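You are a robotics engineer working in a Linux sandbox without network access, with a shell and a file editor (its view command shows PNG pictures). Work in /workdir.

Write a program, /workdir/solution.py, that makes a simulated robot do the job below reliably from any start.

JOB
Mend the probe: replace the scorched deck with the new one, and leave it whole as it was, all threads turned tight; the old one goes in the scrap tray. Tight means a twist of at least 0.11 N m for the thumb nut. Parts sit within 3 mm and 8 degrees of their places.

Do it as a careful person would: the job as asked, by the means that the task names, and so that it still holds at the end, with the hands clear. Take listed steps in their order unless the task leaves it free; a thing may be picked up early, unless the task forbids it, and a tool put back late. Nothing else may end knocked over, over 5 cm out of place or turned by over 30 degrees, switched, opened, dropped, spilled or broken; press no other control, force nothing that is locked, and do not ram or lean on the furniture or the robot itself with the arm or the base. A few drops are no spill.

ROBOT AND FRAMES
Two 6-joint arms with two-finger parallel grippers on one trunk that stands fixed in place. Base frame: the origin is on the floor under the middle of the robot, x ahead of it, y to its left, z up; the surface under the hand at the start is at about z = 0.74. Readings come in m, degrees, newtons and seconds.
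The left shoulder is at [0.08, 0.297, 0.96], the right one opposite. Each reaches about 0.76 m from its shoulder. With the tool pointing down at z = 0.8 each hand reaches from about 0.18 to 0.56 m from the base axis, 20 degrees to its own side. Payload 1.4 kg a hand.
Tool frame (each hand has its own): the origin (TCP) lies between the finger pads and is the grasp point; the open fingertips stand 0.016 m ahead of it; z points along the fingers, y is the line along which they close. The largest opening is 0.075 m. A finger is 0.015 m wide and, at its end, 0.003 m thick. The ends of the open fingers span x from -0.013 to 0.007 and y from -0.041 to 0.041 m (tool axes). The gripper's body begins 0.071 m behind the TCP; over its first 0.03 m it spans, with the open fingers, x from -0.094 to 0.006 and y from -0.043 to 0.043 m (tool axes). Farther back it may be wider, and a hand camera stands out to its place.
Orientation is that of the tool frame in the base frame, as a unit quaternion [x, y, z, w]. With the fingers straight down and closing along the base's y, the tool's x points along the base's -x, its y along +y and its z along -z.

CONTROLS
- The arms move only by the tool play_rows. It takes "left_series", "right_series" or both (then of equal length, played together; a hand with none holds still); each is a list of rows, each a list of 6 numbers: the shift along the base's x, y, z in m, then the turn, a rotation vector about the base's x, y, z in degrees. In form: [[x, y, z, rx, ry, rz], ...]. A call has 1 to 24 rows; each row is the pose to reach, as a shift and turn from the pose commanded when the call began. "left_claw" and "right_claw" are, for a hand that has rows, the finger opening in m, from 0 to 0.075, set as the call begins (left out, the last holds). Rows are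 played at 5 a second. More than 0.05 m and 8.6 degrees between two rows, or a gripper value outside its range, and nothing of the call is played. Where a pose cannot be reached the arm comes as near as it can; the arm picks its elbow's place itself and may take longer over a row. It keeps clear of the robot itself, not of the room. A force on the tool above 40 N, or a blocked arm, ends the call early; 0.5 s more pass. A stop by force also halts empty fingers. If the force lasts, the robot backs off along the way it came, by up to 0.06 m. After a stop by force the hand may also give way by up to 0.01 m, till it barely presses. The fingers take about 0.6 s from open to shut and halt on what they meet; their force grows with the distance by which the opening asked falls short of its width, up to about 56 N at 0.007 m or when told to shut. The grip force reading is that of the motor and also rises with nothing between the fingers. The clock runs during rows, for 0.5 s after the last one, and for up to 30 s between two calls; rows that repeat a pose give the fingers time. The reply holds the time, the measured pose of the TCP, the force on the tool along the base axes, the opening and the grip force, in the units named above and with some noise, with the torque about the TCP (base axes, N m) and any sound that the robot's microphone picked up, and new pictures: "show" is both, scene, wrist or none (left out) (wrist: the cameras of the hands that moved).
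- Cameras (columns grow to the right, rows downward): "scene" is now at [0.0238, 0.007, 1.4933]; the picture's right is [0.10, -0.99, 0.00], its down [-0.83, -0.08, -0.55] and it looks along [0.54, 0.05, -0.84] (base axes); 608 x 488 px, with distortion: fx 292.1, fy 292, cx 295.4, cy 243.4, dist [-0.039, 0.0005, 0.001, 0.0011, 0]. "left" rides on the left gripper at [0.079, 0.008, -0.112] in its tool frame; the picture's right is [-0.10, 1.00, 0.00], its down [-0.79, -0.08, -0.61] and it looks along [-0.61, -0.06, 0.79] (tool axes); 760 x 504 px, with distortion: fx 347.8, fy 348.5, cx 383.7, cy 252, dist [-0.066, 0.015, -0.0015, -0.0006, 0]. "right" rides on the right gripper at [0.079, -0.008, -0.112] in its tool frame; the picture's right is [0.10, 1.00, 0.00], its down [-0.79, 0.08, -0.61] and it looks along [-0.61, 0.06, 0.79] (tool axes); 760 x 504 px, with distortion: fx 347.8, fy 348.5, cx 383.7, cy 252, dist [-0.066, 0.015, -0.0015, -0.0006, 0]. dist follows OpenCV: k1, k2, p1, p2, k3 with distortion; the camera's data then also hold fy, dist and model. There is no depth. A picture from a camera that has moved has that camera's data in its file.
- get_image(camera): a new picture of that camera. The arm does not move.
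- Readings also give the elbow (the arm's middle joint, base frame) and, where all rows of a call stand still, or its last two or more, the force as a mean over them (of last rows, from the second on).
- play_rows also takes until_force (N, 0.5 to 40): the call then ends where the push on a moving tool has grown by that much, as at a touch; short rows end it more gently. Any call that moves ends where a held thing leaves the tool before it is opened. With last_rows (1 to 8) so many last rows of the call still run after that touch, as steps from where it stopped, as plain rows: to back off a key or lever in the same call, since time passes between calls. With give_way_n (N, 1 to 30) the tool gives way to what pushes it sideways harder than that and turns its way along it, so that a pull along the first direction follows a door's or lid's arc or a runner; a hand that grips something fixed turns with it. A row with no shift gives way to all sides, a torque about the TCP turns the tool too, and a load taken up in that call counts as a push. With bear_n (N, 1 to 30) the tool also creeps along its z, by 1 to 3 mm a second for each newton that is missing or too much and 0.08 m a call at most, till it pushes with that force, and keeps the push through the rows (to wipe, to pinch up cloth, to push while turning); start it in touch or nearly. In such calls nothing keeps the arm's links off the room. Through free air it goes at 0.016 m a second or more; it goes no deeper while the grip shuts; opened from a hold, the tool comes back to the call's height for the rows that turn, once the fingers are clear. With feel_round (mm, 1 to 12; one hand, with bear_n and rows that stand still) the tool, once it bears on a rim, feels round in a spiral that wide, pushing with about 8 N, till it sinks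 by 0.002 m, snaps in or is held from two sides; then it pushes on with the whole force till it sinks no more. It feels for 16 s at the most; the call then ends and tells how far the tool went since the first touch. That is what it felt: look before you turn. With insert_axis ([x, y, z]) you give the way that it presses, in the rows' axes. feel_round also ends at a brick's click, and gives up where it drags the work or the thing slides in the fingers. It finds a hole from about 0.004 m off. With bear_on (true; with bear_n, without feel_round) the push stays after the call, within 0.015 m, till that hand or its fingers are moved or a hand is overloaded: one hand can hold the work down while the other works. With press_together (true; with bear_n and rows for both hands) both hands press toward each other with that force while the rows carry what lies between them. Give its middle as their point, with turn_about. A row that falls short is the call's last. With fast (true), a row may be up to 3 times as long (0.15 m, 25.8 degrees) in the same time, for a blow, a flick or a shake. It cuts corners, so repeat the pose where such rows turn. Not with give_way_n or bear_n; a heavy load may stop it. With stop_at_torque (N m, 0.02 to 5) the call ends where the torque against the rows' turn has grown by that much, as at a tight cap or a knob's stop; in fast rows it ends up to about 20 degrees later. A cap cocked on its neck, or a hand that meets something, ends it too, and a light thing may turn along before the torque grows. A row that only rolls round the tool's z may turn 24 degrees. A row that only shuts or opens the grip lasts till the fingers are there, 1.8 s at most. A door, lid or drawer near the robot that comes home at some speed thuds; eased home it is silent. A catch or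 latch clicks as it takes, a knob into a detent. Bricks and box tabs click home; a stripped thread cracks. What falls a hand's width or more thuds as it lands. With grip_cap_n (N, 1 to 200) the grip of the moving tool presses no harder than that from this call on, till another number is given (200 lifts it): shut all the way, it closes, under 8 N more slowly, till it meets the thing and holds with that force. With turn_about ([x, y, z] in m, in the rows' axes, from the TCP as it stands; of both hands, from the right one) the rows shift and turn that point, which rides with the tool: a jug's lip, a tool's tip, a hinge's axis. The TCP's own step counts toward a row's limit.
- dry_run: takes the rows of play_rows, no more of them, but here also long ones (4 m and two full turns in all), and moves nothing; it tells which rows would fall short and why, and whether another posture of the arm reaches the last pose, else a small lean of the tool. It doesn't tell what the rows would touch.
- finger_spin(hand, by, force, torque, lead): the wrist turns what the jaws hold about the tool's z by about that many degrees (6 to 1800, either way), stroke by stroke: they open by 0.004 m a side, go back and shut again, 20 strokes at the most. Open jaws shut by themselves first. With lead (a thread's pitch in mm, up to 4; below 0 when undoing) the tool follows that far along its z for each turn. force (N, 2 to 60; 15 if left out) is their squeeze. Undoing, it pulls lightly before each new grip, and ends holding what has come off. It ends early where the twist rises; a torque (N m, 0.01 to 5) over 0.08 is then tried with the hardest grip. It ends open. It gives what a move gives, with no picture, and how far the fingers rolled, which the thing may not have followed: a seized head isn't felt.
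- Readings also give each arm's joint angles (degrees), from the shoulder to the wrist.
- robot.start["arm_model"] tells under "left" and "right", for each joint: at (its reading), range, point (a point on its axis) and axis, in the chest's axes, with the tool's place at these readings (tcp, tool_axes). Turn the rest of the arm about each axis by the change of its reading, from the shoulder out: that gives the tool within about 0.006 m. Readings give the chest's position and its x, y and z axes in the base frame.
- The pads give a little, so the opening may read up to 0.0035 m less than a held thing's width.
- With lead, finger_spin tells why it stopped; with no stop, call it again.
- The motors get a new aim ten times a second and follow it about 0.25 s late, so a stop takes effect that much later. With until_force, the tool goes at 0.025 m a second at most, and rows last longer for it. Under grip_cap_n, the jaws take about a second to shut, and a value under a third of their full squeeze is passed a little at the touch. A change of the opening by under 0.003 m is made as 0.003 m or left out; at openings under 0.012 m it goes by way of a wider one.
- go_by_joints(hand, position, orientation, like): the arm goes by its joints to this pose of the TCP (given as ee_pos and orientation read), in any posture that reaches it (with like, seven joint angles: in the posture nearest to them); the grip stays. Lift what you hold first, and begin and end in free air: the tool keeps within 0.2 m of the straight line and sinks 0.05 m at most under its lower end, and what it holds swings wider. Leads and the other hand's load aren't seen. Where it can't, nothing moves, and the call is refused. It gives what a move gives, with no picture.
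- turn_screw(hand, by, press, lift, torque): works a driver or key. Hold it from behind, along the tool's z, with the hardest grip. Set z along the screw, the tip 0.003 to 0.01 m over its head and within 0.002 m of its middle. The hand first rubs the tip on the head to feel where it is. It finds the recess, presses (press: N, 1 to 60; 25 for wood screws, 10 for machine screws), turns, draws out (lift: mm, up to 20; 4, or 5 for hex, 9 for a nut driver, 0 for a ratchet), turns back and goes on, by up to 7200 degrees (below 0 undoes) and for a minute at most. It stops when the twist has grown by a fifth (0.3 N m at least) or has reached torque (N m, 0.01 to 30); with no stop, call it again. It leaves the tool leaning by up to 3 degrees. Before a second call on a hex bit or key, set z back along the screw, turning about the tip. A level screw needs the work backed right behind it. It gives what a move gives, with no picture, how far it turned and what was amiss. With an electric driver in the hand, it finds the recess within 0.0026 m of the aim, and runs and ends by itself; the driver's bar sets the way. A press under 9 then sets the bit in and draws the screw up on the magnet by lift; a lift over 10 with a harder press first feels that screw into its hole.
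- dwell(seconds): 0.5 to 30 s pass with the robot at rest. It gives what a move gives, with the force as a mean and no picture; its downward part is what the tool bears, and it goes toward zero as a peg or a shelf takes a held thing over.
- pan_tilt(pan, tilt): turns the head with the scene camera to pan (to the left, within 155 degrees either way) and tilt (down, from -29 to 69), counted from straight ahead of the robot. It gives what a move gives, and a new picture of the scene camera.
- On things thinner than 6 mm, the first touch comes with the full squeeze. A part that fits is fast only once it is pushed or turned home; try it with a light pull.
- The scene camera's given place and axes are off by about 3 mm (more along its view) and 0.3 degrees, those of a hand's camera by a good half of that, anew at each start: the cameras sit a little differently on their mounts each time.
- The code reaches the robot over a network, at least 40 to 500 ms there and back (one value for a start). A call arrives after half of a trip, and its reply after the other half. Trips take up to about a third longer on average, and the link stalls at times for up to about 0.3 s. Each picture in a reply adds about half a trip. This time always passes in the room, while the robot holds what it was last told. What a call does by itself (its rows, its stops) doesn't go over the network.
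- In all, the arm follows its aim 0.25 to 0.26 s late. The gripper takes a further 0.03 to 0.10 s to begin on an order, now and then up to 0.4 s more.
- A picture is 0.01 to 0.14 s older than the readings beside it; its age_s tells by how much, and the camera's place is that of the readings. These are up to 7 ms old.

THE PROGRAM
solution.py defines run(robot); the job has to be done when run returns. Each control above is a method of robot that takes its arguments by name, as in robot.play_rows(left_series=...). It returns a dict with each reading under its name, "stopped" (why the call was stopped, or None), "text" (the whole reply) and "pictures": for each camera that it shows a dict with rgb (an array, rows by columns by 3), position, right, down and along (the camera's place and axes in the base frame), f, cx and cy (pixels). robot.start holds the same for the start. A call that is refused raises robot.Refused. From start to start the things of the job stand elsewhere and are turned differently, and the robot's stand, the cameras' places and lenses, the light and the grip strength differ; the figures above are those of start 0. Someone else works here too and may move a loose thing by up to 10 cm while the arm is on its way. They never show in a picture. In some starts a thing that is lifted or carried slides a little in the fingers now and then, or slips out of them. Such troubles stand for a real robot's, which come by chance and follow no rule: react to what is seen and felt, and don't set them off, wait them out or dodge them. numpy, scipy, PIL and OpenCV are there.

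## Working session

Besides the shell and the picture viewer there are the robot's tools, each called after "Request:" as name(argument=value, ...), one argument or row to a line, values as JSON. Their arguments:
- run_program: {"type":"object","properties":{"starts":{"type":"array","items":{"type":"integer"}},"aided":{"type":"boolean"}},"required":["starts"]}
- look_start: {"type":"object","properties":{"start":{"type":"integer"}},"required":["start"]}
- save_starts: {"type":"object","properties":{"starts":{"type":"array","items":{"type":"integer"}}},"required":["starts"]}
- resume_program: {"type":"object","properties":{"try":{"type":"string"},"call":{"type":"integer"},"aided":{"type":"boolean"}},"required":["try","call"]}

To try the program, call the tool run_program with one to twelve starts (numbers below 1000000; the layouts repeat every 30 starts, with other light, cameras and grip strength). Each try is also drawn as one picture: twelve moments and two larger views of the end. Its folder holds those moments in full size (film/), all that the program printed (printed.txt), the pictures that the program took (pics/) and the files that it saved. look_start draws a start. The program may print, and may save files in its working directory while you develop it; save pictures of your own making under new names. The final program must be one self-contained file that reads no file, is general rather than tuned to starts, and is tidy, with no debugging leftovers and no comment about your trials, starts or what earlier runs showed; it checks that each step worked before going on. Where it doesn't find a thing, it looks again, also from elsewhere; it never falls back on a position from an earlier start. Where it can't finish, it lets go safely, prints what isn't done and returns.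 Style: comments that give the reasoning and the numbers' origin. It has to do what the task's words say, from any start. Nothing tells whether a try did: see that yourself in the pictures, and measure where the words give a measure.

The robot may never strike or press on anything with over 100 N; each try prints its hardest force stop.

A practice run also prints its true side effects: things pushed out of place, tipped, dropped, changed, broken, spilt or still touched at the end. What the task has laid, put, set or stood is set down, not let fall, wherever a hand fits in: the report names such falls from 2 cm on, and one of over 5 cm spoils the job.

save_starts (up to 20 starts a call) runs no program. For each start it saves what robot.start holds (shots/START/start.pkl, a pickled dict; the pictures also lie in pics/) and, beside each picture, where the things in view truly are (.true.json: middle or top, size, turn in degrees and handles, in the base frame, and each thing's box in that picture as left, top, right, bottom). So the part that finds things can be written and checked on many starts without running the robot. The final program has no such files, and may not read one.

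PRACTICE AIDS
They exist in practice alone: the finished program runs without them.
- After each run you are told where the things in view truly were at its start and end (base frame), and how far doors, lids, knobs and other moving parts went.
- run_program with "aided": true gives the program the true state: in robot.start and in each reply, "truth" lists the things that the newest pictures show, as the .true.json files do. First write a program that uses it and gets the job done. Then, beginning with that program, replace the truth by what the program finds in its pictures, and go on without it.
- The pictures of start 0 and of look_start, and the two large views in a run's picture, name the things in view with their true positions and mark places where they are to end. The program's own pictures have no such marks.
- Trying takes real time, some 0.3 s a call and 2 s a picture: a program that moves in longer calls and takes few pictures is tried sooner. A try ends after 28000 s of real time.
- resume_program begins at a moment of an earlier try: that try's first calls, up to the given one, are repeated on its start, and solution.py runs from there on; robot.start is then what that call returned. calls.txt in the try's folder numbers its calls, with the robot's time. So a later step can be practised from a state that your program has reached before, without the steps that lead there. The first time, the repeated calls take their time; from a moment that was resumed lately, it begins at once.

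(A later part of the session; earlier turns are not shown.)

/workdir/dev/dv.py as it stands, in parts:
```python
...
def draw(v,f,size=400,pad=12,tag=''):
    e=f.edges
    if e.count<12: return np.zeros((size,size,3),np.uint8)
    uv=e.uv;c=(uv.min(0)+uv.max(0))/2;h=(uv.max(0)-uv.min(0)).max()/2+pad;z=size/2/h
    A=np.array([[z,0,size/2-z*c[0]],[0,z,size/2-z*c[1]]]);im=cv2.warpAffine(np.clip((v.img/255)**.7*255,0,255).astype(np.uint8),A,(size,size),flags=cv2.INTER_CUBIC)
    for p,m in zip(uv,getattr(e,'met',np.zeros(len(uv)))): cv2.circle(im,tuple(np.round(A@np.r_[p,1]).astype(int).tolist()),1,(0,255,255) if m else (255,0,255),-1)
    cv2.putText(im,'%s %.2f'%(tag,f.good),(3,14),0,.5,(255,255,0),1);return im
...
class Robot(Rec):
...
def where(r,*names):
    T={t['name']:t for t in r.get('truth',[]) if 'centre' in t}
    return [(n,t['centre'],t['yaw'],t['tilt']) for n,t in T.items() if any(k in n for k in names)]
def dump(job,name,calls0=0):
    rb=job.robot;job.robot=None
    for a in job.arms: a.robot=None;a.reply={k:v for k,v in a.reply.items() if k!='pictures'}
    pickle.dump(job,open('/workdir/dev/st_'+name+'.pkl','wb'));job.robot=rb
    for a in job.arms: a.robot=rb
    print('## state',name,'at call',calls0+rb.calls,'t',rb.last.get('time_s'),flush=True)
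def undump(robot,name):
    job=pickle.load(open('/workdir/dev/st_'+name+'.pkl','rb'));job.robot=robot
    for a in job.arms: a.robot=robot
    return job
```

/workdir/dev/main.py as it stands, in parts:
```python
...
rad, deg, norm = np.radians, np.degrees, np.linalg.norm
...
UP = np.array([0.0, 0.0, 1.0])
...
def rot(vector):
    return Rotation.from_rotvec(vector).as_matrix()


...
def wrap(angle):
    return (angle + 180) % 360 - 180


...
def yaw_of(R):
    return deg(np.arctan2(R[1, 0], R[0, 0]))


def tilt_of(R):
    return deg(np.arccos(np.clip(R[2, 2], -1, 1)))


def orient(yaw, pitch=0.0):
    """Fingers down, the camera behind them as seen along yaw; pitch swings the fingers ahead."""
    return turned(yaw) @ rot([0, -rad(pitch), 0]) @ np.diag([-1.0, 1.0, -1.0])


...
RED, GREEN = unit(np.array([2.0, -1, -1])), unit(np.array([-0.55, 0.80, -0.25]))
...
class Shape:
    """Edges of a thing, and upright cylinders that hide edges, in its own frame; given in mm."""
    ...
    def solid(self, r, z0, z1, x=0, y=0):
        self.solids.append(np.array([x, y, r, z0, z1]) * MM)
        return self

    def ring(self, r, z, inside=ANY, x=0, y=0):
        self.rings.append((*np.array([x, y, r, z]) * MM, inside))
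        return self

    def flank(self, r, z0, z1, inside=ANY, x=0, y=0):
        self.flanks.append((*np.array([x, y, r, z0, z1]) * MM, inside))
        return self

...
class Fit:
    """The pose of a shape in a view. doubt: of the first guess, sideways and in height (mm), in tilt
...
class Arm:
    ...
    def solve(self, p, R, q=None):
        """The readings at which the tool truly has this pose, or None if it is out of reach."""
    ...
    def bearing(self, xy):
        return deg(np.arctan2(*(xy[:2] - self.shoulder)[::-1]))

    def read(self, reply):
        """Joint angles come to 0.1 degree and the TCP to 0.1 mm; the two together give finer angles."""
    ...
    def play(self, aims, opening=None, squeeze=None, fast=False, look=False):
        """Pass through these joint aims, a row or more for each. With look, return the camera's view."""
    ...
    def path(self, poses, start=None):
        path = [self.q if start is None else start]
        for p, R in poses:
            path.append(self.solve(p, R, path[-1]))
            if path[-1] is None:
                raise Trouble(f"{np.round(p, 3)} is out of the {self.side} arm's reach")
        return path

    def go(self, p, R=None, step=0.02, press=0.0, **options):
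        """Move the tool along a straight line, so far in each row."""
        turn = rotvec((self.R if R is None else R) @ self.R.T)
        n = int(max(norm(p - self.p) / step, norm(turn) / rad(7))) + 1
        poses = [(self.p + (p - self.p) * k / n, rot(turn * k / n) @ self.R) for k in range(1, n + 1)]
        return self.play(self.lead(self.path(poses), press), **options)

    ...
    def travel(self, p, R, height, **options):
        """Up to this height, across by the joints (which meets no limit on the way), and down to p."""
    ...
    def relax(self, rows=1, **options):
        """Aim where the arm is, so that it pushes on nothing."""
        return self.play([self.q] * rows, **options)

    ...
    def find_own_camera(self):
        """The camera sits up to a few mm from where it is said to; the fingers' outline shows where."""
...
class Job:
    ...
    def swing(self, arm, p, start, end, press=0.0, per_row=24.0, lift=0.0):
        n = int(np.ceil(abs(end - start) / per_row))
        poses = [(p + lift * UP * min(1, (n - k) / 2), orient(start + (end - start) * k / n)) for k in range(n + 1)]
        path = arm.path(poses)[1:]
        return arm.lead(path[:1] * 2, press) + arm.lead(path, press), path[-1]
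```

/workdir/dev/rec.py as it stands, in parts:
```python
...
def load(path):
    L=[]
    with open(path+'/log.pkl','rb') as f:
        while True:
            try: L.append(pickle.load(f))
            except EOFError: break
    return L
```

```bash
cd /workdir && ls runs runs/016_start26 && tail -30 runs/016_start26/printed.txt | cut -c1-220 && grep -l finger_spin runs/*/calls.txt
```

```text
runs:
002_start1
004_start0
005_start0
005_start1
006_start26
006_start28
007_start3
008_start26
009_start26
010_start4
010_start9
011_start26
012_start26
013_start26
014_start26
015_start26
016_start26

runs/016_start26:
calls.txt
film
film.png
log.pkl
pics
printed.txt
solution.py
7 [-0.21 -0.56  0.29]
       [('probe base', [0.37, 0.214, 0.802], -48.0, 0), ('thumb nut', [0.37, 0.214, 0.86], 137.0, 0)] [ 3.4 -0.8  0.1] [-0.01  0.02 -0.04] t 552.2
   probe [367.33 210.69 739.82] good 0.93 nut 0.94 rise 0.81 [ 0.17 -0.02]
8 [-0.16  0.74  1.13]
       [('probe base', [0.37, 0.214, 0.802], -48.0, 0), ('thumb nut', [0.37, 0.214, 0.859], -79.0, 0)] [ 2.  -0.8  0.1] [-0.02  0.   -0.06] t 559.2
   probe [367.19 210.33 739.79] good 0.92 nut 0.98 rise 0.38 [ 0.22 -0.02]
9 [ 0.24 -0.58 -0.1 ]
       [('probe base', [0.369, 0.214, 0.802], -49.0, 0), ('thumb nut', [0.369, 0.214, 0.859], 66.0, 0)] [ 1.5 -0.9  0.5] [-0.04  0.02 -0.03] t 566.1
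## state 26_near at call 387 t 566.1
turn -10 tool -9.1 [-49.0, 57.0] [-0.5  0.2  9.2] [-0.09  0.18  0.04] lag5 -1.13
turn -20 tool -19.3 [-49.0, 47.0] [-1.3 -0.4 12. ] [ 0.06 -0.05  0.09] lag5 -1.06
turn -30 tool -29.2 [-50.0, 37.0] [-2.8  1.4 10.7] [-0.13 -0.12  0.11] lag5 -1.04
turn -40 tool -38.8 [-50.0, 28.0] [-0.2  0.6 11.4] [-0.01  0.09  0.18] lag5 -1.33
turn -50 tool -48.5 [-50.0, 18.0] [-1.4  0.6 11.4] [ 0.12 -0.01  0.12] lag5 -1.53
turn -60 tool -58.3 [-51.0, 8.0] [-1.2  0.8 11. ] [0.1  0.14 0.12] lag5 -1.71
turn -70 tool -68.4 [-54.0, -2.0] [-2.6  0.7 10.8] [-0.02 -0.09  0.14] lag5 -1.73
turn -80 tool -78.2 [-57.0, -12.0] [-1.1  0.  11.4] [0.12 0.11 0.11] lag5 -1.99
turn -90 tool -88.4 [-62.0, -21.0] [-2.4 -0.2 11.7] [ 0.18 -0.03  0.09] lag5 -1.81
turn -100 tool -98.5 [-68.0, -31.0] [-2.6  0.1 10.5] [ 0.08 -0.12  0.14] lag5 -1.72
turn -110 tool -108.7 [-75.0, -41.0] [-0.8  0.  12.5] [ 0.08 -0.14  0.07] lag5 -1.36
turn -120 tool -118.2 [-80.0, -51.0] [ 1.3 -1.2 12.9] [0.11 0.08 0.22] lag5 -1.88
turn -130 tool -128.4 [-88.0, -60.0] [-0.4 -0.3 10.8] [ 0.05 -0.05  0.15] lag5 -1.54
turn -140 tool -138.2 [-95.0, -70.0] [-0.3  0.9 10.4] [ 0.07 -0.01  0.16] lag5 -1.55
turn -150 tool -148.3 [-104.0, -80.0] [ 2.1  0.5 12. ] [0.08 0.09 0.11] lag5 -1.56
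turn -160 tool -158.8 [-113.0, -90.0] [ 2.6  2.  12.5] [-0.06  0.03  0.14] lag5 -0.83
turn -170 tool -168.0 [-122.0, -99.0] [ 1.   0.1 12.3] [ 0.11 -0.07  0.13] lag5 -1.46
turn -180 tool -178.1 [-131.0, -108.0] [ 2.2  0.6 11.7] [ 0.05 -0.02  0.12] lag5 -1.33
turn -190 tool 171.8 [-141.0, -118.0] [ 1.4  0.4 11.1] [ 0.04 -0.12  0.13] lag5 -1.38
turn -200 tool 161.7 [-150.0, -127.0] [ 1.8  1.1 10.3] [ 0.   -0.02  0.14] lag5 -1.37
## state 26_mid at call 408 t 593.0
runs/008_start26/calls.txt
```

View /workdir/start0/pics/000_scene.png

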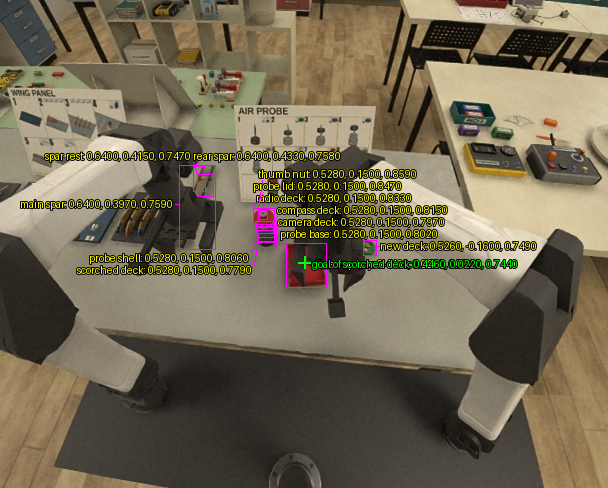

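```bash
cd /workdir && grep -n finger_spin runs/008_start26/calls.txt | cut -c1-250; tail -40 runs/008_start26/printed.txt | cut -c1-330; cat runs/008_start26/solution.py | tail -40
```

```text
27:27 96.0 s finger_spin
29:29 171.8 s finger_spin
31:31 243.1 s finger_spin
33:33 303.0 s finger_spin
mount (np.float64(0.9880952380952381), array([ 0., -0., -0.]))
0.9417989417989417 [372.75 210.84 740.01] 1.031804802289844 [-0.22 -0.12 -0.09  0.27 -1.28 -0.02  0.01  0.01  0.01]
0.964824120603015 [372.36 209.25 740.02] 0.710664742596058 [-0.18 -0.1  -0.07  0.28 -1.47 -0.23 -0.01 -0.01 -0.03]
0.949748743718593 [371.18 210.84 739.82] 1.4378160274629102 [-0.31 -0.09 -0.02  0.26 -1.51  0.7   0.01  0.01  0.07]
0.9420289855072463 [370.52 211.4  739.65] 2.488274162153821 [-0.32 -0.24  0.14  0.24 -1.5   2.39  0.05 -0.02 -0.03]
0.8047619047619048 [ 0.76  1.55 -0.55]
0.8133971291866029 [1.05 1.29 0.94]
0.8133971291866029 [0.9  1.02 0.94]
0.7884615384615384 [0.88 0.99 0.84]
0.8173076923076923 [0.8  0.99 0.85]
0.7980769230769231 [0.78 0.97 0.79]
    t 26 [370.72 211.15 870.54] w 0.0229 F [0.9, -1.0, -0.2] [0.0, 0.03, 0.03] grip 27.4 None []
     probe base [0.373, 0.215, 0.802] -48.0 0
     thumb nut [0.373, 0.215, 0.859] -48.0 0
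    t 96 [375.21 218.56 871.32] w 0.075 F [-0.7, -0.1, 0.6] [-0.03, 0.0, 0.02] grip 0.0 None ['fingers rolled: -122.0', 'strokes: 5']
     probe base [0.378, 0.222, 0.802] 51.0 0
     thumb nut [0.378, 0.222, 0.859] 71.0 0
     probe lid [0.378, 0.222, 0.847] 51.0 0
    t 172 [383.45 223.6  870.75] w 0.0748 F [1.0, 0.8, 2.8] [0.04, 0.17, -0.04] grip 0.0 None ['fingers rolled: -43.0', 'strokes: 3']
     probe base [0.372, 0.226, 0.805] 87.0 8
     thumb nut [0.365, 0.227, 0.862] 112.0 8
     probe lid [0.367, 0.226, 0.85] 87.0 8
    t 243 [381.3  223.55 864.18] w 0.0747 F [-0.6, -0.5, 1.6] [0.02, 0.02, 0.01] grip 0.1 None ['fingers rolled: -44.0', 'strokes: 3']
     probe base [0.382, 0.226, 0.802] 130.0 0
     thumb nut [0.382, 0.226, 0.859] 156.0 0
     probe lid [0.382, 0.226, 0.847] 130.0 0
    t 303 [374.63 233.51 869.67] w 0.0228 F [0.7, 1.3, 0.1] [-0.02, -0.02, 0.04] grip 26.6 the grip shut on nothing ['fingers rolled: -60.0', 'strokes: 1', 'stopped: the grip shut on nothing']
     probe base [0.377, 0.24, 0.803] -170.0 2
     thumb nut [0.377, 0.238, 0.86] -145.0 2
     probe lid [0.377, 0.239, 0.848] -170.0 2
import sys; sys.path.insert(0,'/workdir/dev')
from exp import *
def run(robot):
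    robot,L,R,P=begin(robot)
    L.claw(.04)
    L.go(P+[0,0,.131],orient(0),step=.01)
    for i in range(6):
        v=L.look();f=see(v,PROBE,P,sp=.003,sa=.01,reach=(6,));e=f['p']+f['Rw'][:,2]*.131-L.p;print(f['good'],e*1e3)
        if np.linalg.norm(e[:2])<.0008 and abs(e[2])<.0015: break
        L.go(L.p+e,orient(0))
    pickle.dump((L.x,L.P,L.marks,L.tc,P),open('/workdir/dev/state.pkl','wb'))
    r=L.claw(0,grip_cap_n=30,show='both');state(L);show(r,'base','nut')
    for i in range(6):
        r=L.call('finger_spin',hand='left',by=-360,force=30,lead=-1.0);state(L)
        r=L.claw(max(L.w,0.0),n=1,show='both') if L.w>.028 else robot.get_image(camera='left');show(r,'base','nut','lid')
        if L.w<.026: break
```

```bash
cd /workdir && cat tab.py && python3 -c "
import json,glob
f=sorted(glob.glob('shots/26/pics/*scene*.true.json'))[0]
print(json.dumps(json.load(open(f)))[:3000])"
```

```text
import json,glob,pickle,sys
def truth(s):
    T={}
    for c in ('scene','left','right'):
        try: d=json.load(open(f'shots/{s}/pics/000_{c}.true.json'))
        except Exception as e: continue
        for t in d['things']:
            if 'centre' in t: T[t['name']]=t
    return T
if __name__=='__main__':
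  for s in range(40):
    T=truth(s)
    g=lambda n:(T[n]['centre'][:2],T[n]['yaw']) if n in T else None
    order=[n.split()[0] for n,t in sorted(T.items(),key=lambda x:x[1]['centre'][2]) if 'deck' in n and n!='new deck']
    other=[(n,t['centre'][:2]) for n,t in T.items() if not any(k in n for k in ('deck','probe','nut','tray','spar','rib'))]
    print(s,'P',g('probe base'),'N',g('new deck'),'T',g('scrap tray'),order,g('main spar'),other)
{"time_s": 0.0, "things": [{"name": "probe base", "centre": [0.373, 0.215, 0.802], "size": [0.058, 0.058, 0.124], "yaw": -48.0, "tilt": 0, "foot_top_z": [0.74, 0.864], "box": [263, 213, 286, 249]}, {"name": "new deck", "centre": [0.322, 0.053, 0.749], "size": [0.05, 0.05, 0.018], "yaw": -10.0, "tilt": 0, "foot_top_z": [0.74, 0.758], "box": [317, 265, 337, 285]}, {"name": "camera deck", "centre": [0.373, 0.215, 0.797], "size": [0.05, 0.05, 0.018], "yaw": -48.0, "tilt": 0, "foot_top_z": [0.788, 0.806], "box": [264, 228, 284, 238]}, {"name": "compass deck", "centre": [0.373, 0.215, 0.815], "size": [0.05, 0.05, 0.018], "yaw": -48.0, "tilt": 0, "foot_top_z": [0.806, 0.824], "box": [264, 226, 283, 235]}, {"name": "radio deck", "centre": [0.373, 0.215, 0.833], "size": [0.05, 0.05, 0.018], "yaw": -48.0, "tilt": 0, "foot_top_z": [0.824, 0.842], "box": [264, 224, 283, 231]}, {"name": "probe shell", "centre": [0.373, 0.215, 0.806], "size": [0.058, 0.058, 0.072], "yaw": -48.0, "tilt": 0, "foot_top_z": [0.77, 0.842], "box": [260, 220, 286, 243]}, {"name": "probe lid", "centre": [0.373, 0.215, 0.847], "size": [0.058, 0.058, 0.01], "yaw": -48.0, "tilt": 0, "foot_top_z": [0.842, 0.852], "box": [260, 206, 285, 229]}, {"name": "thumb nut", "centre": [0.373, 0.215, 0.859], "size": [0.024, 0.024, 0.014], "yaw": -48.0, "tilt": 0, "foot_top_z": [0.852, 0.866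], "box": [267, 209, 277, 220]}, {"name": "scorched deck", "centre": [0.373, 0.215, 0.779], "size": [0.05, 0.05, 0.018], "yaw": -48.0, "tilt": 0, "foot_top_z": [0.77, 0.788], "box": [264, 232, 284, 242]}, {"name": "scrap tray", "top": [0.55, 0.01, 0.744], "size": [0.122, 0.092], "yaw": -90.0}, {"name": "scrap tray", "centre": [0.55, 0.01, 0.752], "size": [0.13, 0.1, 0.025], "yaw": -90.0, "tilt": 0, "foot_top_z": [0.74, 0.765], "box": [340, 196, 358, 222]}, {"name": "main spar", "centre": [0.54, 0.497, 0.759], "size": [0.36, 0.008, 0.018], "yaw": 0.0, "tilt": 0, "foot_top_z": [0.75, 0.768], "box": [181, 122, 238, 207]}, {"name": "rear spar", "centre": [0.54, 0.533, 0.758], "size": [0.36, 0.006, 0.017], "yaw": 0.0, "tilt": 0, "foot_top_z": [0.75, 0.767]}, {"name": "spar rest", "centre": [0.54, 0.515, 0.747], "size": [0.264, 0.056, 0.014], "yaw": 0.0, "tilt": 0, "foot_top_z": [0.74, 0.754]}, {"name": "servo rib", "centre": [0.468, 0.594, 0.761], "size": [0.036, 0.166, 0.026], "yaw": -90.0, "tilt": 0, "foot_top_z": [0.748, 0.774], "box": [148, 150, 181, 190]}]}
```

```bash
cd /workdir && cat dev/rec.py && cat > solution.py <<'EOF'
import sys; sys.path.insert(0,'/workdir/dev')
from dv import *
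def run(robot):
    robot=Robot(robot);J=undump(robot,'26_near');A=J.arms[0];A.read(robot.start)
    h=A.bearing(J.base);a=h+108
    def nutyaw(): return [(x[1][:2],x[2],x[3]) for x in where(robot.last,'base','nut')]
    A.go(A.p+.002*UP,orient(a))
    p=np.r_[J.base[:2],A.p[2]];A.relax(3,opening=0.,squeeze=200);y=a;N=28
    for n in (10,20,N):
        aims,end=J.swing(A,p,y,y-.1,n,5);A.play(aims[:2]+aims[:1]);print('press',n,(A.p-p)*1e3,tilt_of(-A.R),A.force,A.torque)
    print(robot.last['text'])
    for i in range(14):
        aims,end=J.swing(A,p,y,y-12,N,6);y-=12
        A.play(aims[2:]+aims[-1:]*3,look=True);print('turn',round(y-a),'tool %.1f'%wrap(yaw_of(A.R)-180-a),nutyaw(),A.force,A.torque,'lag5 %.2f'%deg(A.aim[5]-A.q[5]),(A.p-p)*1e3,robot.last.get('sound'))
    print(robot.last['text'])
EOF
```

```text
import pickle, time, numpy as np
class Rec:
    """development wrapper: logs every call and reply"""
    def __init__(s, robot):
        s._r=robot; s.start=robot.start; s.Refused=robot.Refused; s.log=[]; s._add('start',{},robot.start)
    def _add(s,n,kw,r):
        d={k:v for k,v in r.items() if k!='pictures'}
        d['wall']=time.time();d['pictures']={c:{a:b for a,b in p.items()} for c,p in r.get('pictures',{}).items()}
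        with open('log.pkl','ab') as f: pickle.dump((n,kw,d),f)
    def __getattr__(s,n):
        f=getattr(s._r,n)
        def g(**kw):
            r=f(**kw); s._add(n,kw,r); return r
        return g
def load(path):
    L=[]
    with open(path+'/log.pkl','rb') as f:
        while True:
            try: L.append(pickle.load(f))
            except EOFError: break
    return L
```

Request:
resume_program(
  try="016_start26",
  call=387,
  aided=true,
)

```text
start 26: the program ran to its end; ended at 598 s after 19 calls; force stops 0; side effects: probe lid is still touched; probe nut is still touched; picture: runs/017_start26/film.png
truly, at the start (base frame, m): probe base middle [0.373, 0.215, 0.802], turned -48.0 degrees; new deck middle [0.322, 0.053, 0.749], turned -10.0 degrees; camera deck middle [0.373, 0.215, 0.797], turned -48.0 degrees; compass deck middle [0.373, 0.215, 0.815], turned -48.0 degrees; radio deck middle [0.373, 0.215, 0.833], turned -48.0 degrees; probe shell middle [0.373, 0.215, 0.806], turned -48.0 degrees; probe lid middle [0.373, 0.215, 0.847], turned -48.0 degrees; thumb nut middle [0.373, 0.215, 0.859], turned -48.0 degrees; scorched deck middle [0.373, 0.215, 0.779], turned -48.0 degrees; scrap tray top [0.55, 0.01, 0.744], turned -90.0 degrees; scrap tray middle [0.55, 0.01, 0.752], turned -90.0 degrees; main spar middle [0.54, 0.497, 0.759], turned 0.0 degrees; rear spar middle [0.54, 0.533, 0.758], turned 0.0 degrees; spar rest middle [0.54, 0.515, 0.747], turned 0.0 degrees; servo rib middle [0.468, 0.594, 0.761], turned -90.0 degrees
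truly, at the end (base frame, m): probe base middle [0.364, 0.227, 0.802], turned -90.0 degrees; new deck middle [0.364, 0.227, 0.779], turned -91.0 degrees; camera deck middle [0.364, 0.227, 0.797], turned -91.0 degrees; compass deck middle [0.364, 0.227, 0.815], turned -92.0 degrees; radio deck middle [0.364, 0.227, 0.833], turned -92.0 degrees; probe shell middle [0.364, 0.228, 0.806], turned -91.0 degrees; probe lid middle [0.364, 0.227, 0.847], turned -91.0 degrees; thumb nut middle [0.364, 0.227, 0.859], turned -85.0 degrees; scorched deck middle [0.446, 0.087, 0.749], turned -46.0 degrees; scrap tray top [0.55, 0.01, 0.744], turned -90.0 degrees; scrap tray middle [0.55, 0.01, 0.752], turned -90.0 degrees; main spar middle [0.54, 0.497, 0.759], turned 0.0 degrees; spar rest middle [0.54, 0.515, 0.747], turned 0.0 degrees; leaflet middle [0.737, 0.247, 0.873], turned -87.0 degrees
[0.369, 0.213], -49.0, 0), ([0.369, 0.213], 20.0, 0)] [-1.5  1.7 25. ] [-0.07  0.05  0.13] lag5 -1.30 [-0.29 -0.04 -4.57] None
turn -60 tool -58.4 [([0.369, 0.214], -49.0, 0), ([0.369, 0.214], 9.0, 0)] [-0.8  1.5 26.2] [0.   0.05 0.12] lag5 -1.52 [ 0.26 -0.18 -4.29] None
turn -72 tool -70.5 [([0.369, 0.214], -50.0, 0), ([0.369, 0.214], 2.0, 0)] [-0.5 -0.5 25.1] [0.09 0.05 0.1 ] lag5 -1.33 [ 0.54 -0.55 -6.01] None
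turn -84 tool -81.8 [([0.369, 0.214], -50.0, 0), ([0.369, 0.214], -8.0, 0)] [-0.8  0.2 25.6] [0.16 0.08 0.19] lag5 -1.99 [ 0.67 -0.91 -6.05] None
turn -96 tool -94.0 [([0.369, 0.214], -51.0, 0), ([0.369, 0.214], -16.0, 0)] [ 0.9 -0.5 24.7] [0.22 0.11 0.24] lag5 -1.88 [ 0.17 -1.27 -5.88] None
turn -108 tool -105.8 [([0.368, 0.214], -53.0, 0), ([0.368, 0.214], -27.0, 0)] [ 1.  -1.3 25.4] [0.21 0.03 0.23] lag5 -2.15 [-1.09 -1.84 -6.19] None
turn -120 tool -117.7 [([0.366, 0.215], -59.0, 0), ([0.366, 0.215], -39.0, 0)] [ 0.8 -1.8 24.5] [ 0.25 -0.13  0.23] lag5 -2.19 [-3.58 -0.69 -6.25] None
turn -132 tool -129.4 [([0.364, 0.218], -68.0, 0), ([0.364, 0.218], -50.0, 0)] [-1.3  0.  24.2] [ 0.21 -0.33  0.25] lag5 -2.21 [-4.7   1.4  -5.72] None
turn -144 tool -141.4 [([0.363, 0.221], -75.0, 0), ([0.363, 0.221], -62.0, 0)] [ 0.9  0.4 25.2] [ 0.17 -0.23  0.23] lag5 -2.18 [-5.82  3.58 -5.77] None
turn -156 tool -153.2 [([0.364, 0.223], -81.0, 0), ([0.364, 0.223], -73.0, 0)] [ 0.   0.9 25.7] [ 0.06 -0.47  0.22] lag5 -2.23 [-5.91  5.82 -5.97] None
turn -168 tool -165.3 [([0.364, 0.227], -90.0, 0), ([0.364, 0.227], -85.0, 0)] [ 1.1  1.4 24.1] [ 0.24 -0.19  0.27] lag5 -2.02 [-6.93  9.52 -7.07] None
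time_s: 597.8
left_ee_pos: [0.3642, 0.2223, 0.865]
left_orientation: [0.616, 0.787, 0.012, -0.021]
left_force: [1.1, 1.4, 24.1]
left_mean force: [0.88, 1.28, 24.09]
left_ft_torque: [0.24, -0.19, 0.27]
left_opening: 0.0223
left_grasp_force: 55.0
left_joint angles: [21.9, 21.0, 0.0, 106.9, 54.0, 92.0, -54.1]
left_elbow: [0.1659, 0.2571, 1.2061]
right_ee_pos: [0.3, -0.2997, 0.9997]
right_orientation: [0.0, 1.0, 0.0, 0.001]
right_force: [0.4, -0.5, -0.3]
right_mean force: [-0.04, 0.08, 0.04]
right_ft_torque: [-0.02, -0.01, 0.0]
right_opening: 0.075
right_grasp_force: 0.0
right_joint angles: [0.1, 2.6, 0.0, 97.4, 79.9, 90.0, 0.1]
right_elbow: [0.0921, -0.3, 1.224]
left joints allow a turn about the tool's z of: [60.0, -180.0]
chest position: [-0.0004, -0.0001, 0.9601]
chest axes: [[1.0, 0.0, 0.0003], [0.0, 1.0, 0.0002], [-0.0003, -0.0002, 1.0]]
head pan, tilt: [20.8, 62.5]
```

```bash
cd /workdir && grep -E "^(press|turn)" runs/017_start26/printed.txt | cut -c1-220
```

```text
press 10 [-0.77  1.24 -1.21] 0.1804066971932355 [ 1.  -0.2  8.4] [ 0.    0.18 -0.01]
press 20 [-1.49  1.05 -2.48] 0.41108886309606246 [ 0.2  0.5 19.1] [-0.01  0.1   0.02]
press 28 [-4.56  1.88 -5.66] 1.0797538146766366 [ 0.3 -0.6 24.5] [-0.05  0.08  0.01]
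turn -12 tool -11.5 [([0.369, 0.214], -49.0, 0), ([0.369, 0.213], 54.0, 0)] [-0.6  0.3 24.8] [-0.11 -0.06  0.07] lag5 -0.92 [-3.12  1.27 -6.97] None
turn -24 tool -23.2 [([0.369, 0.214], -49.0, 0), ([0.369, 0.214], 43.0, 0)] [-1.4  0.  24.1] [-0.04  0.02  0.08] lag5 -1.12 [-1.99  0.85 -5.74] None
turn -36 tool -34.7 [([0.369, 0.214], -49.0, 0), ([0.369, 0.214], 32.0, 0)] [-0.5  0.5 25.2] [-0.03  0.04  0.08] lag5 -1.34 [-1.    0.39 -5.08] None
turn -48 tool -46.6 [([0.369, 0.213], -49.0, 0), ([0.369, 0.213], 20.0, 0)] [-1.5  1.7 25. ] [-0.07  0.05  0.13] lag5 -1.30 [-0.29 -0.04 -4.57] None
turn -60 tool -58.4 [([0.369, 0.214], -49.0, 0), ([0.369, 0.214], 9.0, 0)] [-0.8  1.5 26.2] [0.   0.05 0.12] lag5 -1.52 [ 0.26 -0.18 -4.29] None
turn -72 tool -70.5 [([0.369, 0.214], -50.0, 0), ([0.369, 0.214], 2.0, 0)] [-0.5 -0.5 25.1] [0.09 0.05 0.1 ] lag5 -1.33 [ 0.54 -0.55 -6.01] None
turn -84 tool -81.8 [([0.369, 0.214], -50.0, 0), ([0.369, 0.214], -8.0, 0)] [-0.8  0.2 25.6] [0.16 0.08 0.19] lag5 -1.99 [ 0.67 -0.91 -6.05] None
turn -96 tool -94.0 [([0.369, 0.214], -51.0, 0), ([0.369, 0.214], -16.0, 0)] [ 0.9 -0.5 24.7] [0.22 0.11 0.24] lag5 -1.88 [ 0.17 -1.27 -5.88] None
turn -108 tool -105.8 [([0.368, 0.214], -53.0, 0), ([0.368, 0.214], -27.0, 0)] [ 1.  -1.3 25.4] [0.21 0.03 0.23] lag5 -2.15 [-1.09 -1.84 -6.19] None
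turn -120 tool -117.7 [([0.366, 0.215], -59.0, 0), ([0.366, 0.215], -39.0, 0)] [ 0.8 -1.8 24.5] [ 0.25 -0.13  0.23] lag5 -2.19 [-3.58 -0.69 -6.25] None
turn -132 tool -129.4 [([0.364, 0.218], -68.0, 0), ([0.364, 0.218], -50.0, 0)] [-1.3  0.  24.2] [ 0.21 -0.33  0.25] lag5 -2.21 [-4.7   1.4  -5.72] None
turn -144 tool -141.4 [([0.363, 0.221], -75.0, 0), ([0.363, 0.221], -62.0, 0)] [ 0.9  0.4 25.2] [ 0.17 -0.23  0.23] lag5 -2.18 [-5.82  3.58 -5.77] None
turn -156 tool -153.2 [([0.364, 0.223], -81.0, 0), ([0.364, 0.223], -73.0, 0)] [ 0.   0.9 25.7] [ 0.06 -0.47  0.22] lag5 -2.23 [-5.91  5.82 -5.97] None
turn -168 tool -165.3 [([0.364, 0.227], -90.0, 0), ([0.364, 0.227], -85.0, 0)] [ 1.1  1.4 24.1] [ 0.24 -0.19  0.27] lag5 -2.02 [-6.93  9.52 -7.07] None
```

```bash
cd /workdir && cat > /tmp/t.py <<'EOF'
import sys; sys.path.insert(0,'/workdir/dev')
from dv import *
class R0: start=pickle.load(open('/workdir/shots/26/start.pkl','rb'))
L,R=Arm(R0,'left'),Arm(R0,'right')
print(deg(L.range).T, L.points, L.p0)
for pitch in (90,75,60):
  for z in (.86,.89,.92):
    print(pitch,z,end=': ')
    for r in (.36,.40,.44,.48,.52,.56,.6,.64):
        b=50;p=np.r_[R.shoulder+r*np.array([np.cos(rad(b)),np.sin(rad(b))]),z]
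        q=R.solve(p,orient(b,pitch))
        print(r,None if q is None else np.round(deg(q[1:4])).astype(int),end=' ')
    print()
for z in (.97,1.0,1.03,1.06):
    print(z,[r for r in np.arange(.1,.46,.02).round(2).tolist() if L.solve(np.r_[L.shoulder+[r,0],z],orient(0)) is not None])
EOF
python3 /tmp/t.py
```

```text
[[-148.  -88.    2.  -88.    2. -118.]
 [ 173.  118.  175.   88.  178.  118.]] [[0.06 0.3  0.92]
 [0.08 0.3  0.96]
 [0.08 0.3  1.22]
 [0.33 0.27 1.23]
 [0.37 0.27 1.15]
 [0.33 0.27 1.12]] [0.29 0.28 0.99]
90 0.86: 0.36 None 0.4 None 0.44 None 0.48 None 0.52 None 0.56 [ 49 121 -80] 0.6 [ 53 110 -73] 0.64 [ 58  98 -65] 
90 0.89: 0.36 None 0.4 None 0.44 None 0.48 None 0.52 [ 38 133 -81] 0.56 [ 42 123 -75] 0.6 [ 47 111 -68] 0.64 [ 53  99 -61] 
90 0.92: 0.36 None 0.4 None 0.44 [ 23 153 -86] 0.48 [ 27 143 -80] 0.52 [ 32 133 -75] 0.56 [ 37 123 -69] 0.6 [ 42 111 -63] 0.64 [ 48  99 -57] 
75 0.86: 0.36 [ 17 167 -79] 0.4 [ 20 158 -73] 0.44 [ 24 148 -68] 0.48 [ 29 139 -63] 0.52 [ 34 128 -57] 0.56 [ 39 117 -51] 0.6 [ 45 106 -45] 0.64 [ 51  92 -39] 
75 0.89: 0.36 [  3 166 -64] 0.4 [ 10 157 -62] 0.44 [ 16 148 -59] 0.48 [ 22 138 -55] 0.52 [ 28 128 -51] 0.56 [ 34 117 -46] 0.6 [ 40 105 -40] 0.64 [ 47  92 -34] 
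75 0.92: 0.36 [ -8 163 -50] 0.4 [  1 155 -51] 0.44 [  9 146 -50] 0.48 [ 16 136 -47] 0.52 [ 23 126 -44] 0.56 [ 29 116 -40] 0.6 [ 36 104 -35] 0.64 [ 43  91 -29] 
60 0.86: 0.36 [  2 157 -38] 0.4 [  9 148 -37] 0.44 [ 16 138 -34] 0.48 [ 23 128 -31] 0.52 [ 29 117 -27] 0.56 [ 36 106 -22] 0.6 [ 43  93 -16] 0.64 [51 78 -9] 
60 0.89: 0.36 [ -6 154 -27] 0.4 [  3 145 -28] 0.44 [ 11 136 -27] 0.48 [ 18 126 -24] 0.52 [ 25 115 -21] 0.56 [ 32 104 -16] 0.6 [ 40  91 -11] 0.64 [48 76 -4] 
60 0.92: 0.36 [-12 150 -17] 0.4 [ -3 142 -19] 0.44 [  6 133 -19] 0.48 [ 14 123 -17] 0.52 [ 21 113 -14] 0.56 [ 29 101 -10] 0.6 [37 88 -5] 0.64 [46 73  1] 
0.97 [0.1, 0.12, 0.14, 0.16, 0.18, 0.2, 0.22, 0.24, 0.26, 0.28, 0.3, 0.32, 0.34, 0.36, 0.38]
1.0 [0.12, 0.14, 0.16, 0.18, 0.2, 0.22, 0.24, 0.26, 0.28, 0.3, 0.32, 0.34]
1.03 []
1.06 []
```

```bash
cd /workdir && cat > solution.py <<'EOF'
import sys; sys.path.insert(0,'/workdir/dev')
from dv import *
def run(robot):
    robot=Robot(robot);J=undump(robot,'26_near');A,B=J.arms;A.read(robot.start);B.read(robot.start)
    h=A.bearing(J.base);a=h+108
    def nutyaw(): return [(x[1],x[2],x[3]) for x in where(robot.last,'base','nut')]
    A.go(A.p+.001*UP,orient(a))
    A.relax(4,opening=0.,squeeze=200)
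    off=A.R.T@(J.base-A.p)
    meet=np.array([.27,.2,.86])
    R=orient(A.bearing(meet)+100)
    A.travel(meet-R@off,R,.95)
    print(B.find_own_camera())
    probe=A.p+A.R@off
    RB=orient(B.bearing(meet),80);goal=probe+.013*UP-RB@[-.002,0,.008]
    v=B.travel(goal-.06*RB[:,2],RB,.95,opening=.075,look=True)
    shape=Shape().solid(29,0,30).ring(29,0).ring(29,30).flank(29,0,30).solid(29,102,112).ring(29,102).ring(29,112).flank(29,102,112,RED).flank(29,30,102)
    tiles=[];Rp=np.eye(3)
    for back in (.03,.012,0,None):
        f=Fit(v,shape,probe,Rp,(8,8,2,1),(24,10,4));tiles.append(draw(v,f));print('probe',f.p*1e3,tilt_of(f.R),f.good,(f.p-probe)*1e3)
        cv2.imwrite('h%d.png'%len(tiles),v.img[...,::-1])
        probe,Rp=f.p,f.R
        if back is None: break
        Rt=rot(np.cross(UP,Rp[:,2]))@RB
        goal=probe+.013*Rp[:,2]-Rt@[-.002,0,.008]
        v=B.go(goal-back*Rt[:,2],Rt,step=.01,look=True);print('miss',(goal-back*Rt[:,2]-B.p)*1e3)
    cv2.imwrite('t.png',np.hstack(tiles)[...,::-1])
    B.relax(6,opening=0.,squeeze=200);print('B',B.opening,B.force,B.torque);A.read(robot.last);print('A',A.force,A.torque)
    robot.get_image(camera='scene')
    dump(J,'26_air',387)
    y=yaw_of(A.R)-180;p=A.p.copy();y0=y
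    for i in range(24):
        aims,end=J.swing(A,p,y,y-8,0,8);y-=8
        A.play(aims[1:]+aims[-1:]*2,look=True);print('turn',round(y-y0),'tool %.1f'%wrap(yaw_of(A.R)-180-y0),[x[1] for x in nutyaw()],A.force,A.torque,'lag5 %.2f'%deg(A.aim[5]-A.q[5]),(A.p-p)*1e3,robot.last['right_ft_torque'],robot.last.get('sound'))
EOF
```

```text
(no output)
```

Request:
resume_program(
  try="016_start26",
  call=387,
  aided=true,
)

```text
start 26: the program ran to its end; ended at 621 s after 37 calls; force stops 0; side effects: probe base is still touched; probe shell is still touched; probe nut is still touched; picture: runs/018_start26/film.png
truly, at the start (base frame, m): probe base middle [0.373, 0.215, 0.802], turned -48.0 degrees; new deck middle [0.322, 0.053, 0.749], turned -10.0 degrees; camera deck middle [0.373, 0.215, 0.797], turned -48.0 degrees; compass deck middle [0.373, 0.215, 0.815], turned -48.0 degrees; radio deck middle [0.373, 0.215, 0.833], turned -48.0 degrees; probe shell middle [0.373, 0.215, 0.806], turned -48.0 degrees; probe lid middle [0.373, 0.215, 0.847], turned -48.0 degrees; thumb nut middle [0.373, 0.215, 0.859], turned -48.0 degrees; scorched deck middle [0.373, 0.215, 0.779], turned -48.0 degrees; scrap tray top [0.55, 0.01, 0.744], turned -90.0 degrees; scrap tray middle [0.55, 0.01, 0.752], turned -90.0 degrees; main spar middle [0.54, 0.497, 0.759], turned 0.0 degrees; rear spar middle [0.54, 0.533, 0.758], turned 0.0 degrees; spar rest middle [0.54, 0.515, 0.747], turned 0.0 degrees; servo rib middle [0.468, 0.594, 0.761], turned -90.0 degrees
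truly, at the end (base frame, m): probe base middle [0.27, 0.206, 0.908], turned -67.0 degrees; new deck middle [0.27, 0.206, 0.885], turned -68.0 degrees; camera deck middle [0.27, 0.207, 0.903], turned -69.0 degrees; compass deck middle [0.27, 0.207, 0.921], turned -69.0 degrees; radio deck middle [0.27, 0.207, 0.939], turned -69.0 degrees; probe shell middle [0.27, 0.207, 0.912], turned -68.0 degrees; probe lid middle [0.27, 0.206, 0.953], turned -68.0 degrees; thumb nut middle [0.27, 0.206, 0.965], turned -82.0 degrees; scorched deck middle [0.446, 0.087, 0.749], turned -46.0 degrees; scrap tray top [0.55, 0.01, 0.744], turned -90.0 degrees; scrap tray middle [0.55, 0.01, 0.752], turned -90.0 degrees; main spar middle [0.54, 0.497, 0.759], turned 0.0 degrees; rear spar middle [0.54, 0.533, 0.758], turned 0.0 degrees; spar rest middle [0.54, 0.515, 0.747], turned 0.0 degrees
.22  0.19 -6.07] [-0.14, -0.05, -0.1] None
turn -48 tool -46.5 [-66.0, 2.0] [-1.8  0.3 -5. ] [0.04 0.02 0.15] lag5 -1.44 [ 1.25 -0.05 -5.93] [-0.18, 0.03, -0.06] None
turn -56 tool -54.2 [-66.0, -5.0] [-1.2 -0.2 -4.9] [0.03 0.03 0.15] lag5 -1.70 [ 1.39 -0.1  -5.81] [-0.15, 0.0, -0.12] None
turn -64 tool -62.2 [-66.0, -13.0] [-1.7  0.9 -4.2] [-0.01  0.04  0.2 ] lag5 -1.70 [ 1.52 -0.2  -5.78] [-0.13, -0.01, -0.13] None
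turn -72 tool -69.9 [-66.0, -21.0] [-2.2 -0.1 -4.2] [-0.02  0.05  0.17] lag5 -1.93 [ 1.57 -0.36 -5.56] [-0.11, 0.01, -0.14] None
turn -80 tool -77.9 [-67.0, -29.0] [-1.5  0.1 -4.2] [-0.02 -0.01  0.22] lag5 -1.95 [ 2.3  -0.89 -5.56] [-0.11, 0.01, -0.14] None
turn -88 tool -85.7 [-67.0, -36.0] [-1.5  0.4 -4.2] [-0.01  0.    0.27] lag5 -2.07 [ 2.45 -1.13 -5.71] [-0.1, 0.05, -0.2] None
turn -96 tool -93.6 [-67.0, -44.0] [-1.2 -1.2 -4.3] [0.08 0.03 0.26] lag5 -2.10 [ 2.45 -1.27 -5.36] [-0.18, 0.06, -0.22] None
turn -104 tool -101.5 [-67.0, -51.0] [-0.1  0.  -3.5] [ 0.03 -0.02  0.22] lag5 -2.21 [ 2.29 -1.33 -5.26] [-0.14, 0.05, -0.21] None
turn -112 tool -109.5 [-67.0, -53.0] [ 2.3 -0.6 -2.5] [-0.09  0.06  0.25] lag5 -2.34 [ 2.55 -1.88 -4.97] [0.07, -0.07, -0.16] None
turn -120 tool -117.6 [-67.0, -54.0] [ 1.2 -0.8 -2.6] [-0.1  -0.01  0.29] lag5 -2.22 [ 2.27 -1.99 -4.6 ] [0.03, -0.05, -0.19] None
turn -128 tool -125.2 [-67.0, -61.0] [ 1.2 -1.1 -1.8] [-0.08  0.02  0.32] lag5 -2.60 [ 3.19 -2.43 -4.69] [0.03, -0.03, -0.27] None
turn -136 tool -133.0 [-67.0, -68.0] [ 2.  -1.8 -1.6] [-0.14  0.05  0.35] lag5 -2.74 [ 3.23 -2.68 -4.49] [0.16, -0.09, -0.26] None
turn -144 tool -140.9 [-68.0, -75.0] [ 0.4 -1.  -2.7] [-0.02 -0.12  0.44] lag5 -2.77 [ 2.92 -2.29 -4.08] [-0.12, 0.05, -0.4] None
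turn -152 tool -148.8 [-68.0, -80.0] [ 2.8 -0.6 -1.7] [-0.06 -0.06  0.32] lag5 -2.79 [ 3.19 -2.45 -4.09] [0.04, 0.0, -0.32] None
turn -160 tool -158.0 [-68.0, -80.0] [ 1.9 -1.1 -1.9] [-0.04  0.01  0.23] lag5 -1.83 [ 2.96 -2.08 -4.05] [0.01, -0.12, -0.23] None
turn -168 tool -166.8 [-67.0, -80.0] [ 2.2 -2.  -2.5] [-0.06  0.05  0.2 ] lag5 -1.26 [ 2.53 -2.74 -3.94] [0.0, -0.15, -0.18] None
turn -176 tool -173.4 [-67.0, -81.0] [ 2.3 -1.6 -2.7] [-0.01 -0.04  0.3 ] lag5 -2.56 [ 2.43 -2.79 -3.83] [-0.01, -0.02, -0.24] None
turn -184 tool 177.7 [-67.0, -81.0] [ 1.6 -0.4 -2. ] [-0.01 -0.03  0.27] lag5 -1.75 [ 1.98 -2.26 -4.  ] [-0.05, -0.09, -0.19] None
turn -192 tool 169.8 [-67.0, -82.0] [ 1.6 -0.5 -1.6] [-0.09 -0.03  0.23] lag5 -1.83 [ 2.05 -2.43 -3.92] [0.06, -0.11, -0.23] None
```

```bash
cd /workdir && cut -c1-200 runs/018_start26/printed.txt | head -22; ls runs/018_start26 | head -20; python3 - <<'EOF'
import cv2,numpy as np,glob
d='/workdir/runs/018_start26/'
t=cv2.imread(d+'t.png');a=cv2.imread(d+'h1.png');b=cv2.imread(d+'h4.png')
top=np.hstack([a,b]);t=cv2.resize(t,(top.shape[1],int(t.shape[0]*top.shape[1]/t.shape[1])))
cv2.imwrite('/workdir/pics/a.png',np.vstack([top,t]))
EOF
```

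```text
True
probe [257.74 216.7  865.27] 4.884839666443793 0.6803455723542117 [-7.7  10.71 13.33]
[ WARN:0@34.165] global loadsave.cpp:1063 imwrite_ Unsupported depth image for selected encoder is fallbacked to CV_8U.
miss [-0.47  0.55  0.73]
probe [258.51 218.02 865.2 ] 4.484321877030257 0.664488017429194 [ 0.77  1.32 -0.06]
miss [-0.99  1.49  0.7 ]
probe [259.2  217.09 864.18] 4.560215890644129 0.7182448036951501 [ 0.69 -0.93 -1.03]
miss [-0.26  0.92  0.27]
probe [259.08 216.56 863.75] 4.731932101340897 0.6666666666666666 [-0.12 -0.52 -0.43]
B 0.0571 [ 0.5 -0.6  0.4] [ 0.02  0.02 -0.02]
A [ 0.9 -1.4 -2.8] [-0.05 -0.07  0.04]
## state 26_air at call 400 t None
turn -8 tool -7.5 [-66.0, 41.0] [-1.4 -0.2 -1.3] [-0.04  0.04  0.09] lag5 -0.99 [ 0.48  0.83 -2.8 ] [-0.01, 0.03, -0.01] None
turn -16 tool -15.2 [-66.0, 34.0] [-0.7  0.6 -4.2] [-0.01  0.06  0.1 ] lag5 -1.03 [ 0.64  0.28 -5.65] [-0.07, 0.02, -0.07] None
turn -24 tool -22.6 [-66.0, 26.0] [-1.4 -0.5 -2.7] [0.02 0.03 0.15] lag5 -1.37 [ 0.75  0.57 -6.07] [-0.17, 0.02, -0.07] None
turn -32 tool -30.7 [-66.0, 18.0] [-0.9  0.  -4.1] [0.03 0.07 0.19] lag5 -1.27 [ 1.08  0.28 -6.24] [-0.11, -0.01, -0.08] None
turn -40 tool -38.5 [-66.0, 10.0] [ 0.1 -0.6 -3.8] [0.02 0.07 0.15] lag5 -1.34 [ 1.22  0.19 -6.07] [-0.14, -0.05, -0.1] None
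turn -48 tool -46.5 [-66.0, 2.0] [-1.8  0.3 -5. ] [0.04 0.02 0.15] lag5 -1.44 [ 1.25 -0.05 -5.93] [-0.18, 0.03, -0.06] None
turn -56 tool -54.2 [-66.0, -5.0] [-1.2 -0.2 -4.9] [0.03 0.03 0.15] lag5 -1.70 [ 1.39 -0.1  -5.81] [-0.15, 0.0, -0.12] None
turn -64 tool -62.2 [-66.0, -13.0] [-1.7  0.9 -4.2] [-0.01  0.04  0.2 ] lag5 -1.70 [ 1.52 -0.2  -5.78] [-0.13, -0.01, -0.13] None
turn -72 tool -69.9 [-66.0, -21.0] [-2.2 -0.1 -4.2] [-0.02  0.05  0.17] lag5 -1.93 [ 1.57 -0.36 -5.56] [-0.11, 0.01, -0.14] None
turn -80 tool -77.9 [-67.0, -29.0] [-1.5  0.1 -4.2] [-0.02 -0.01  0.22] lag5 -1.95 [ 2.3  -0.89 -5.56] [-0.11, 0.01, -0.14] None
calls.txt
film
film.png
h1.png
h2.png
h3.png
h4.png
log.pkl
pics
printed.txt
solution.py
t.png
```

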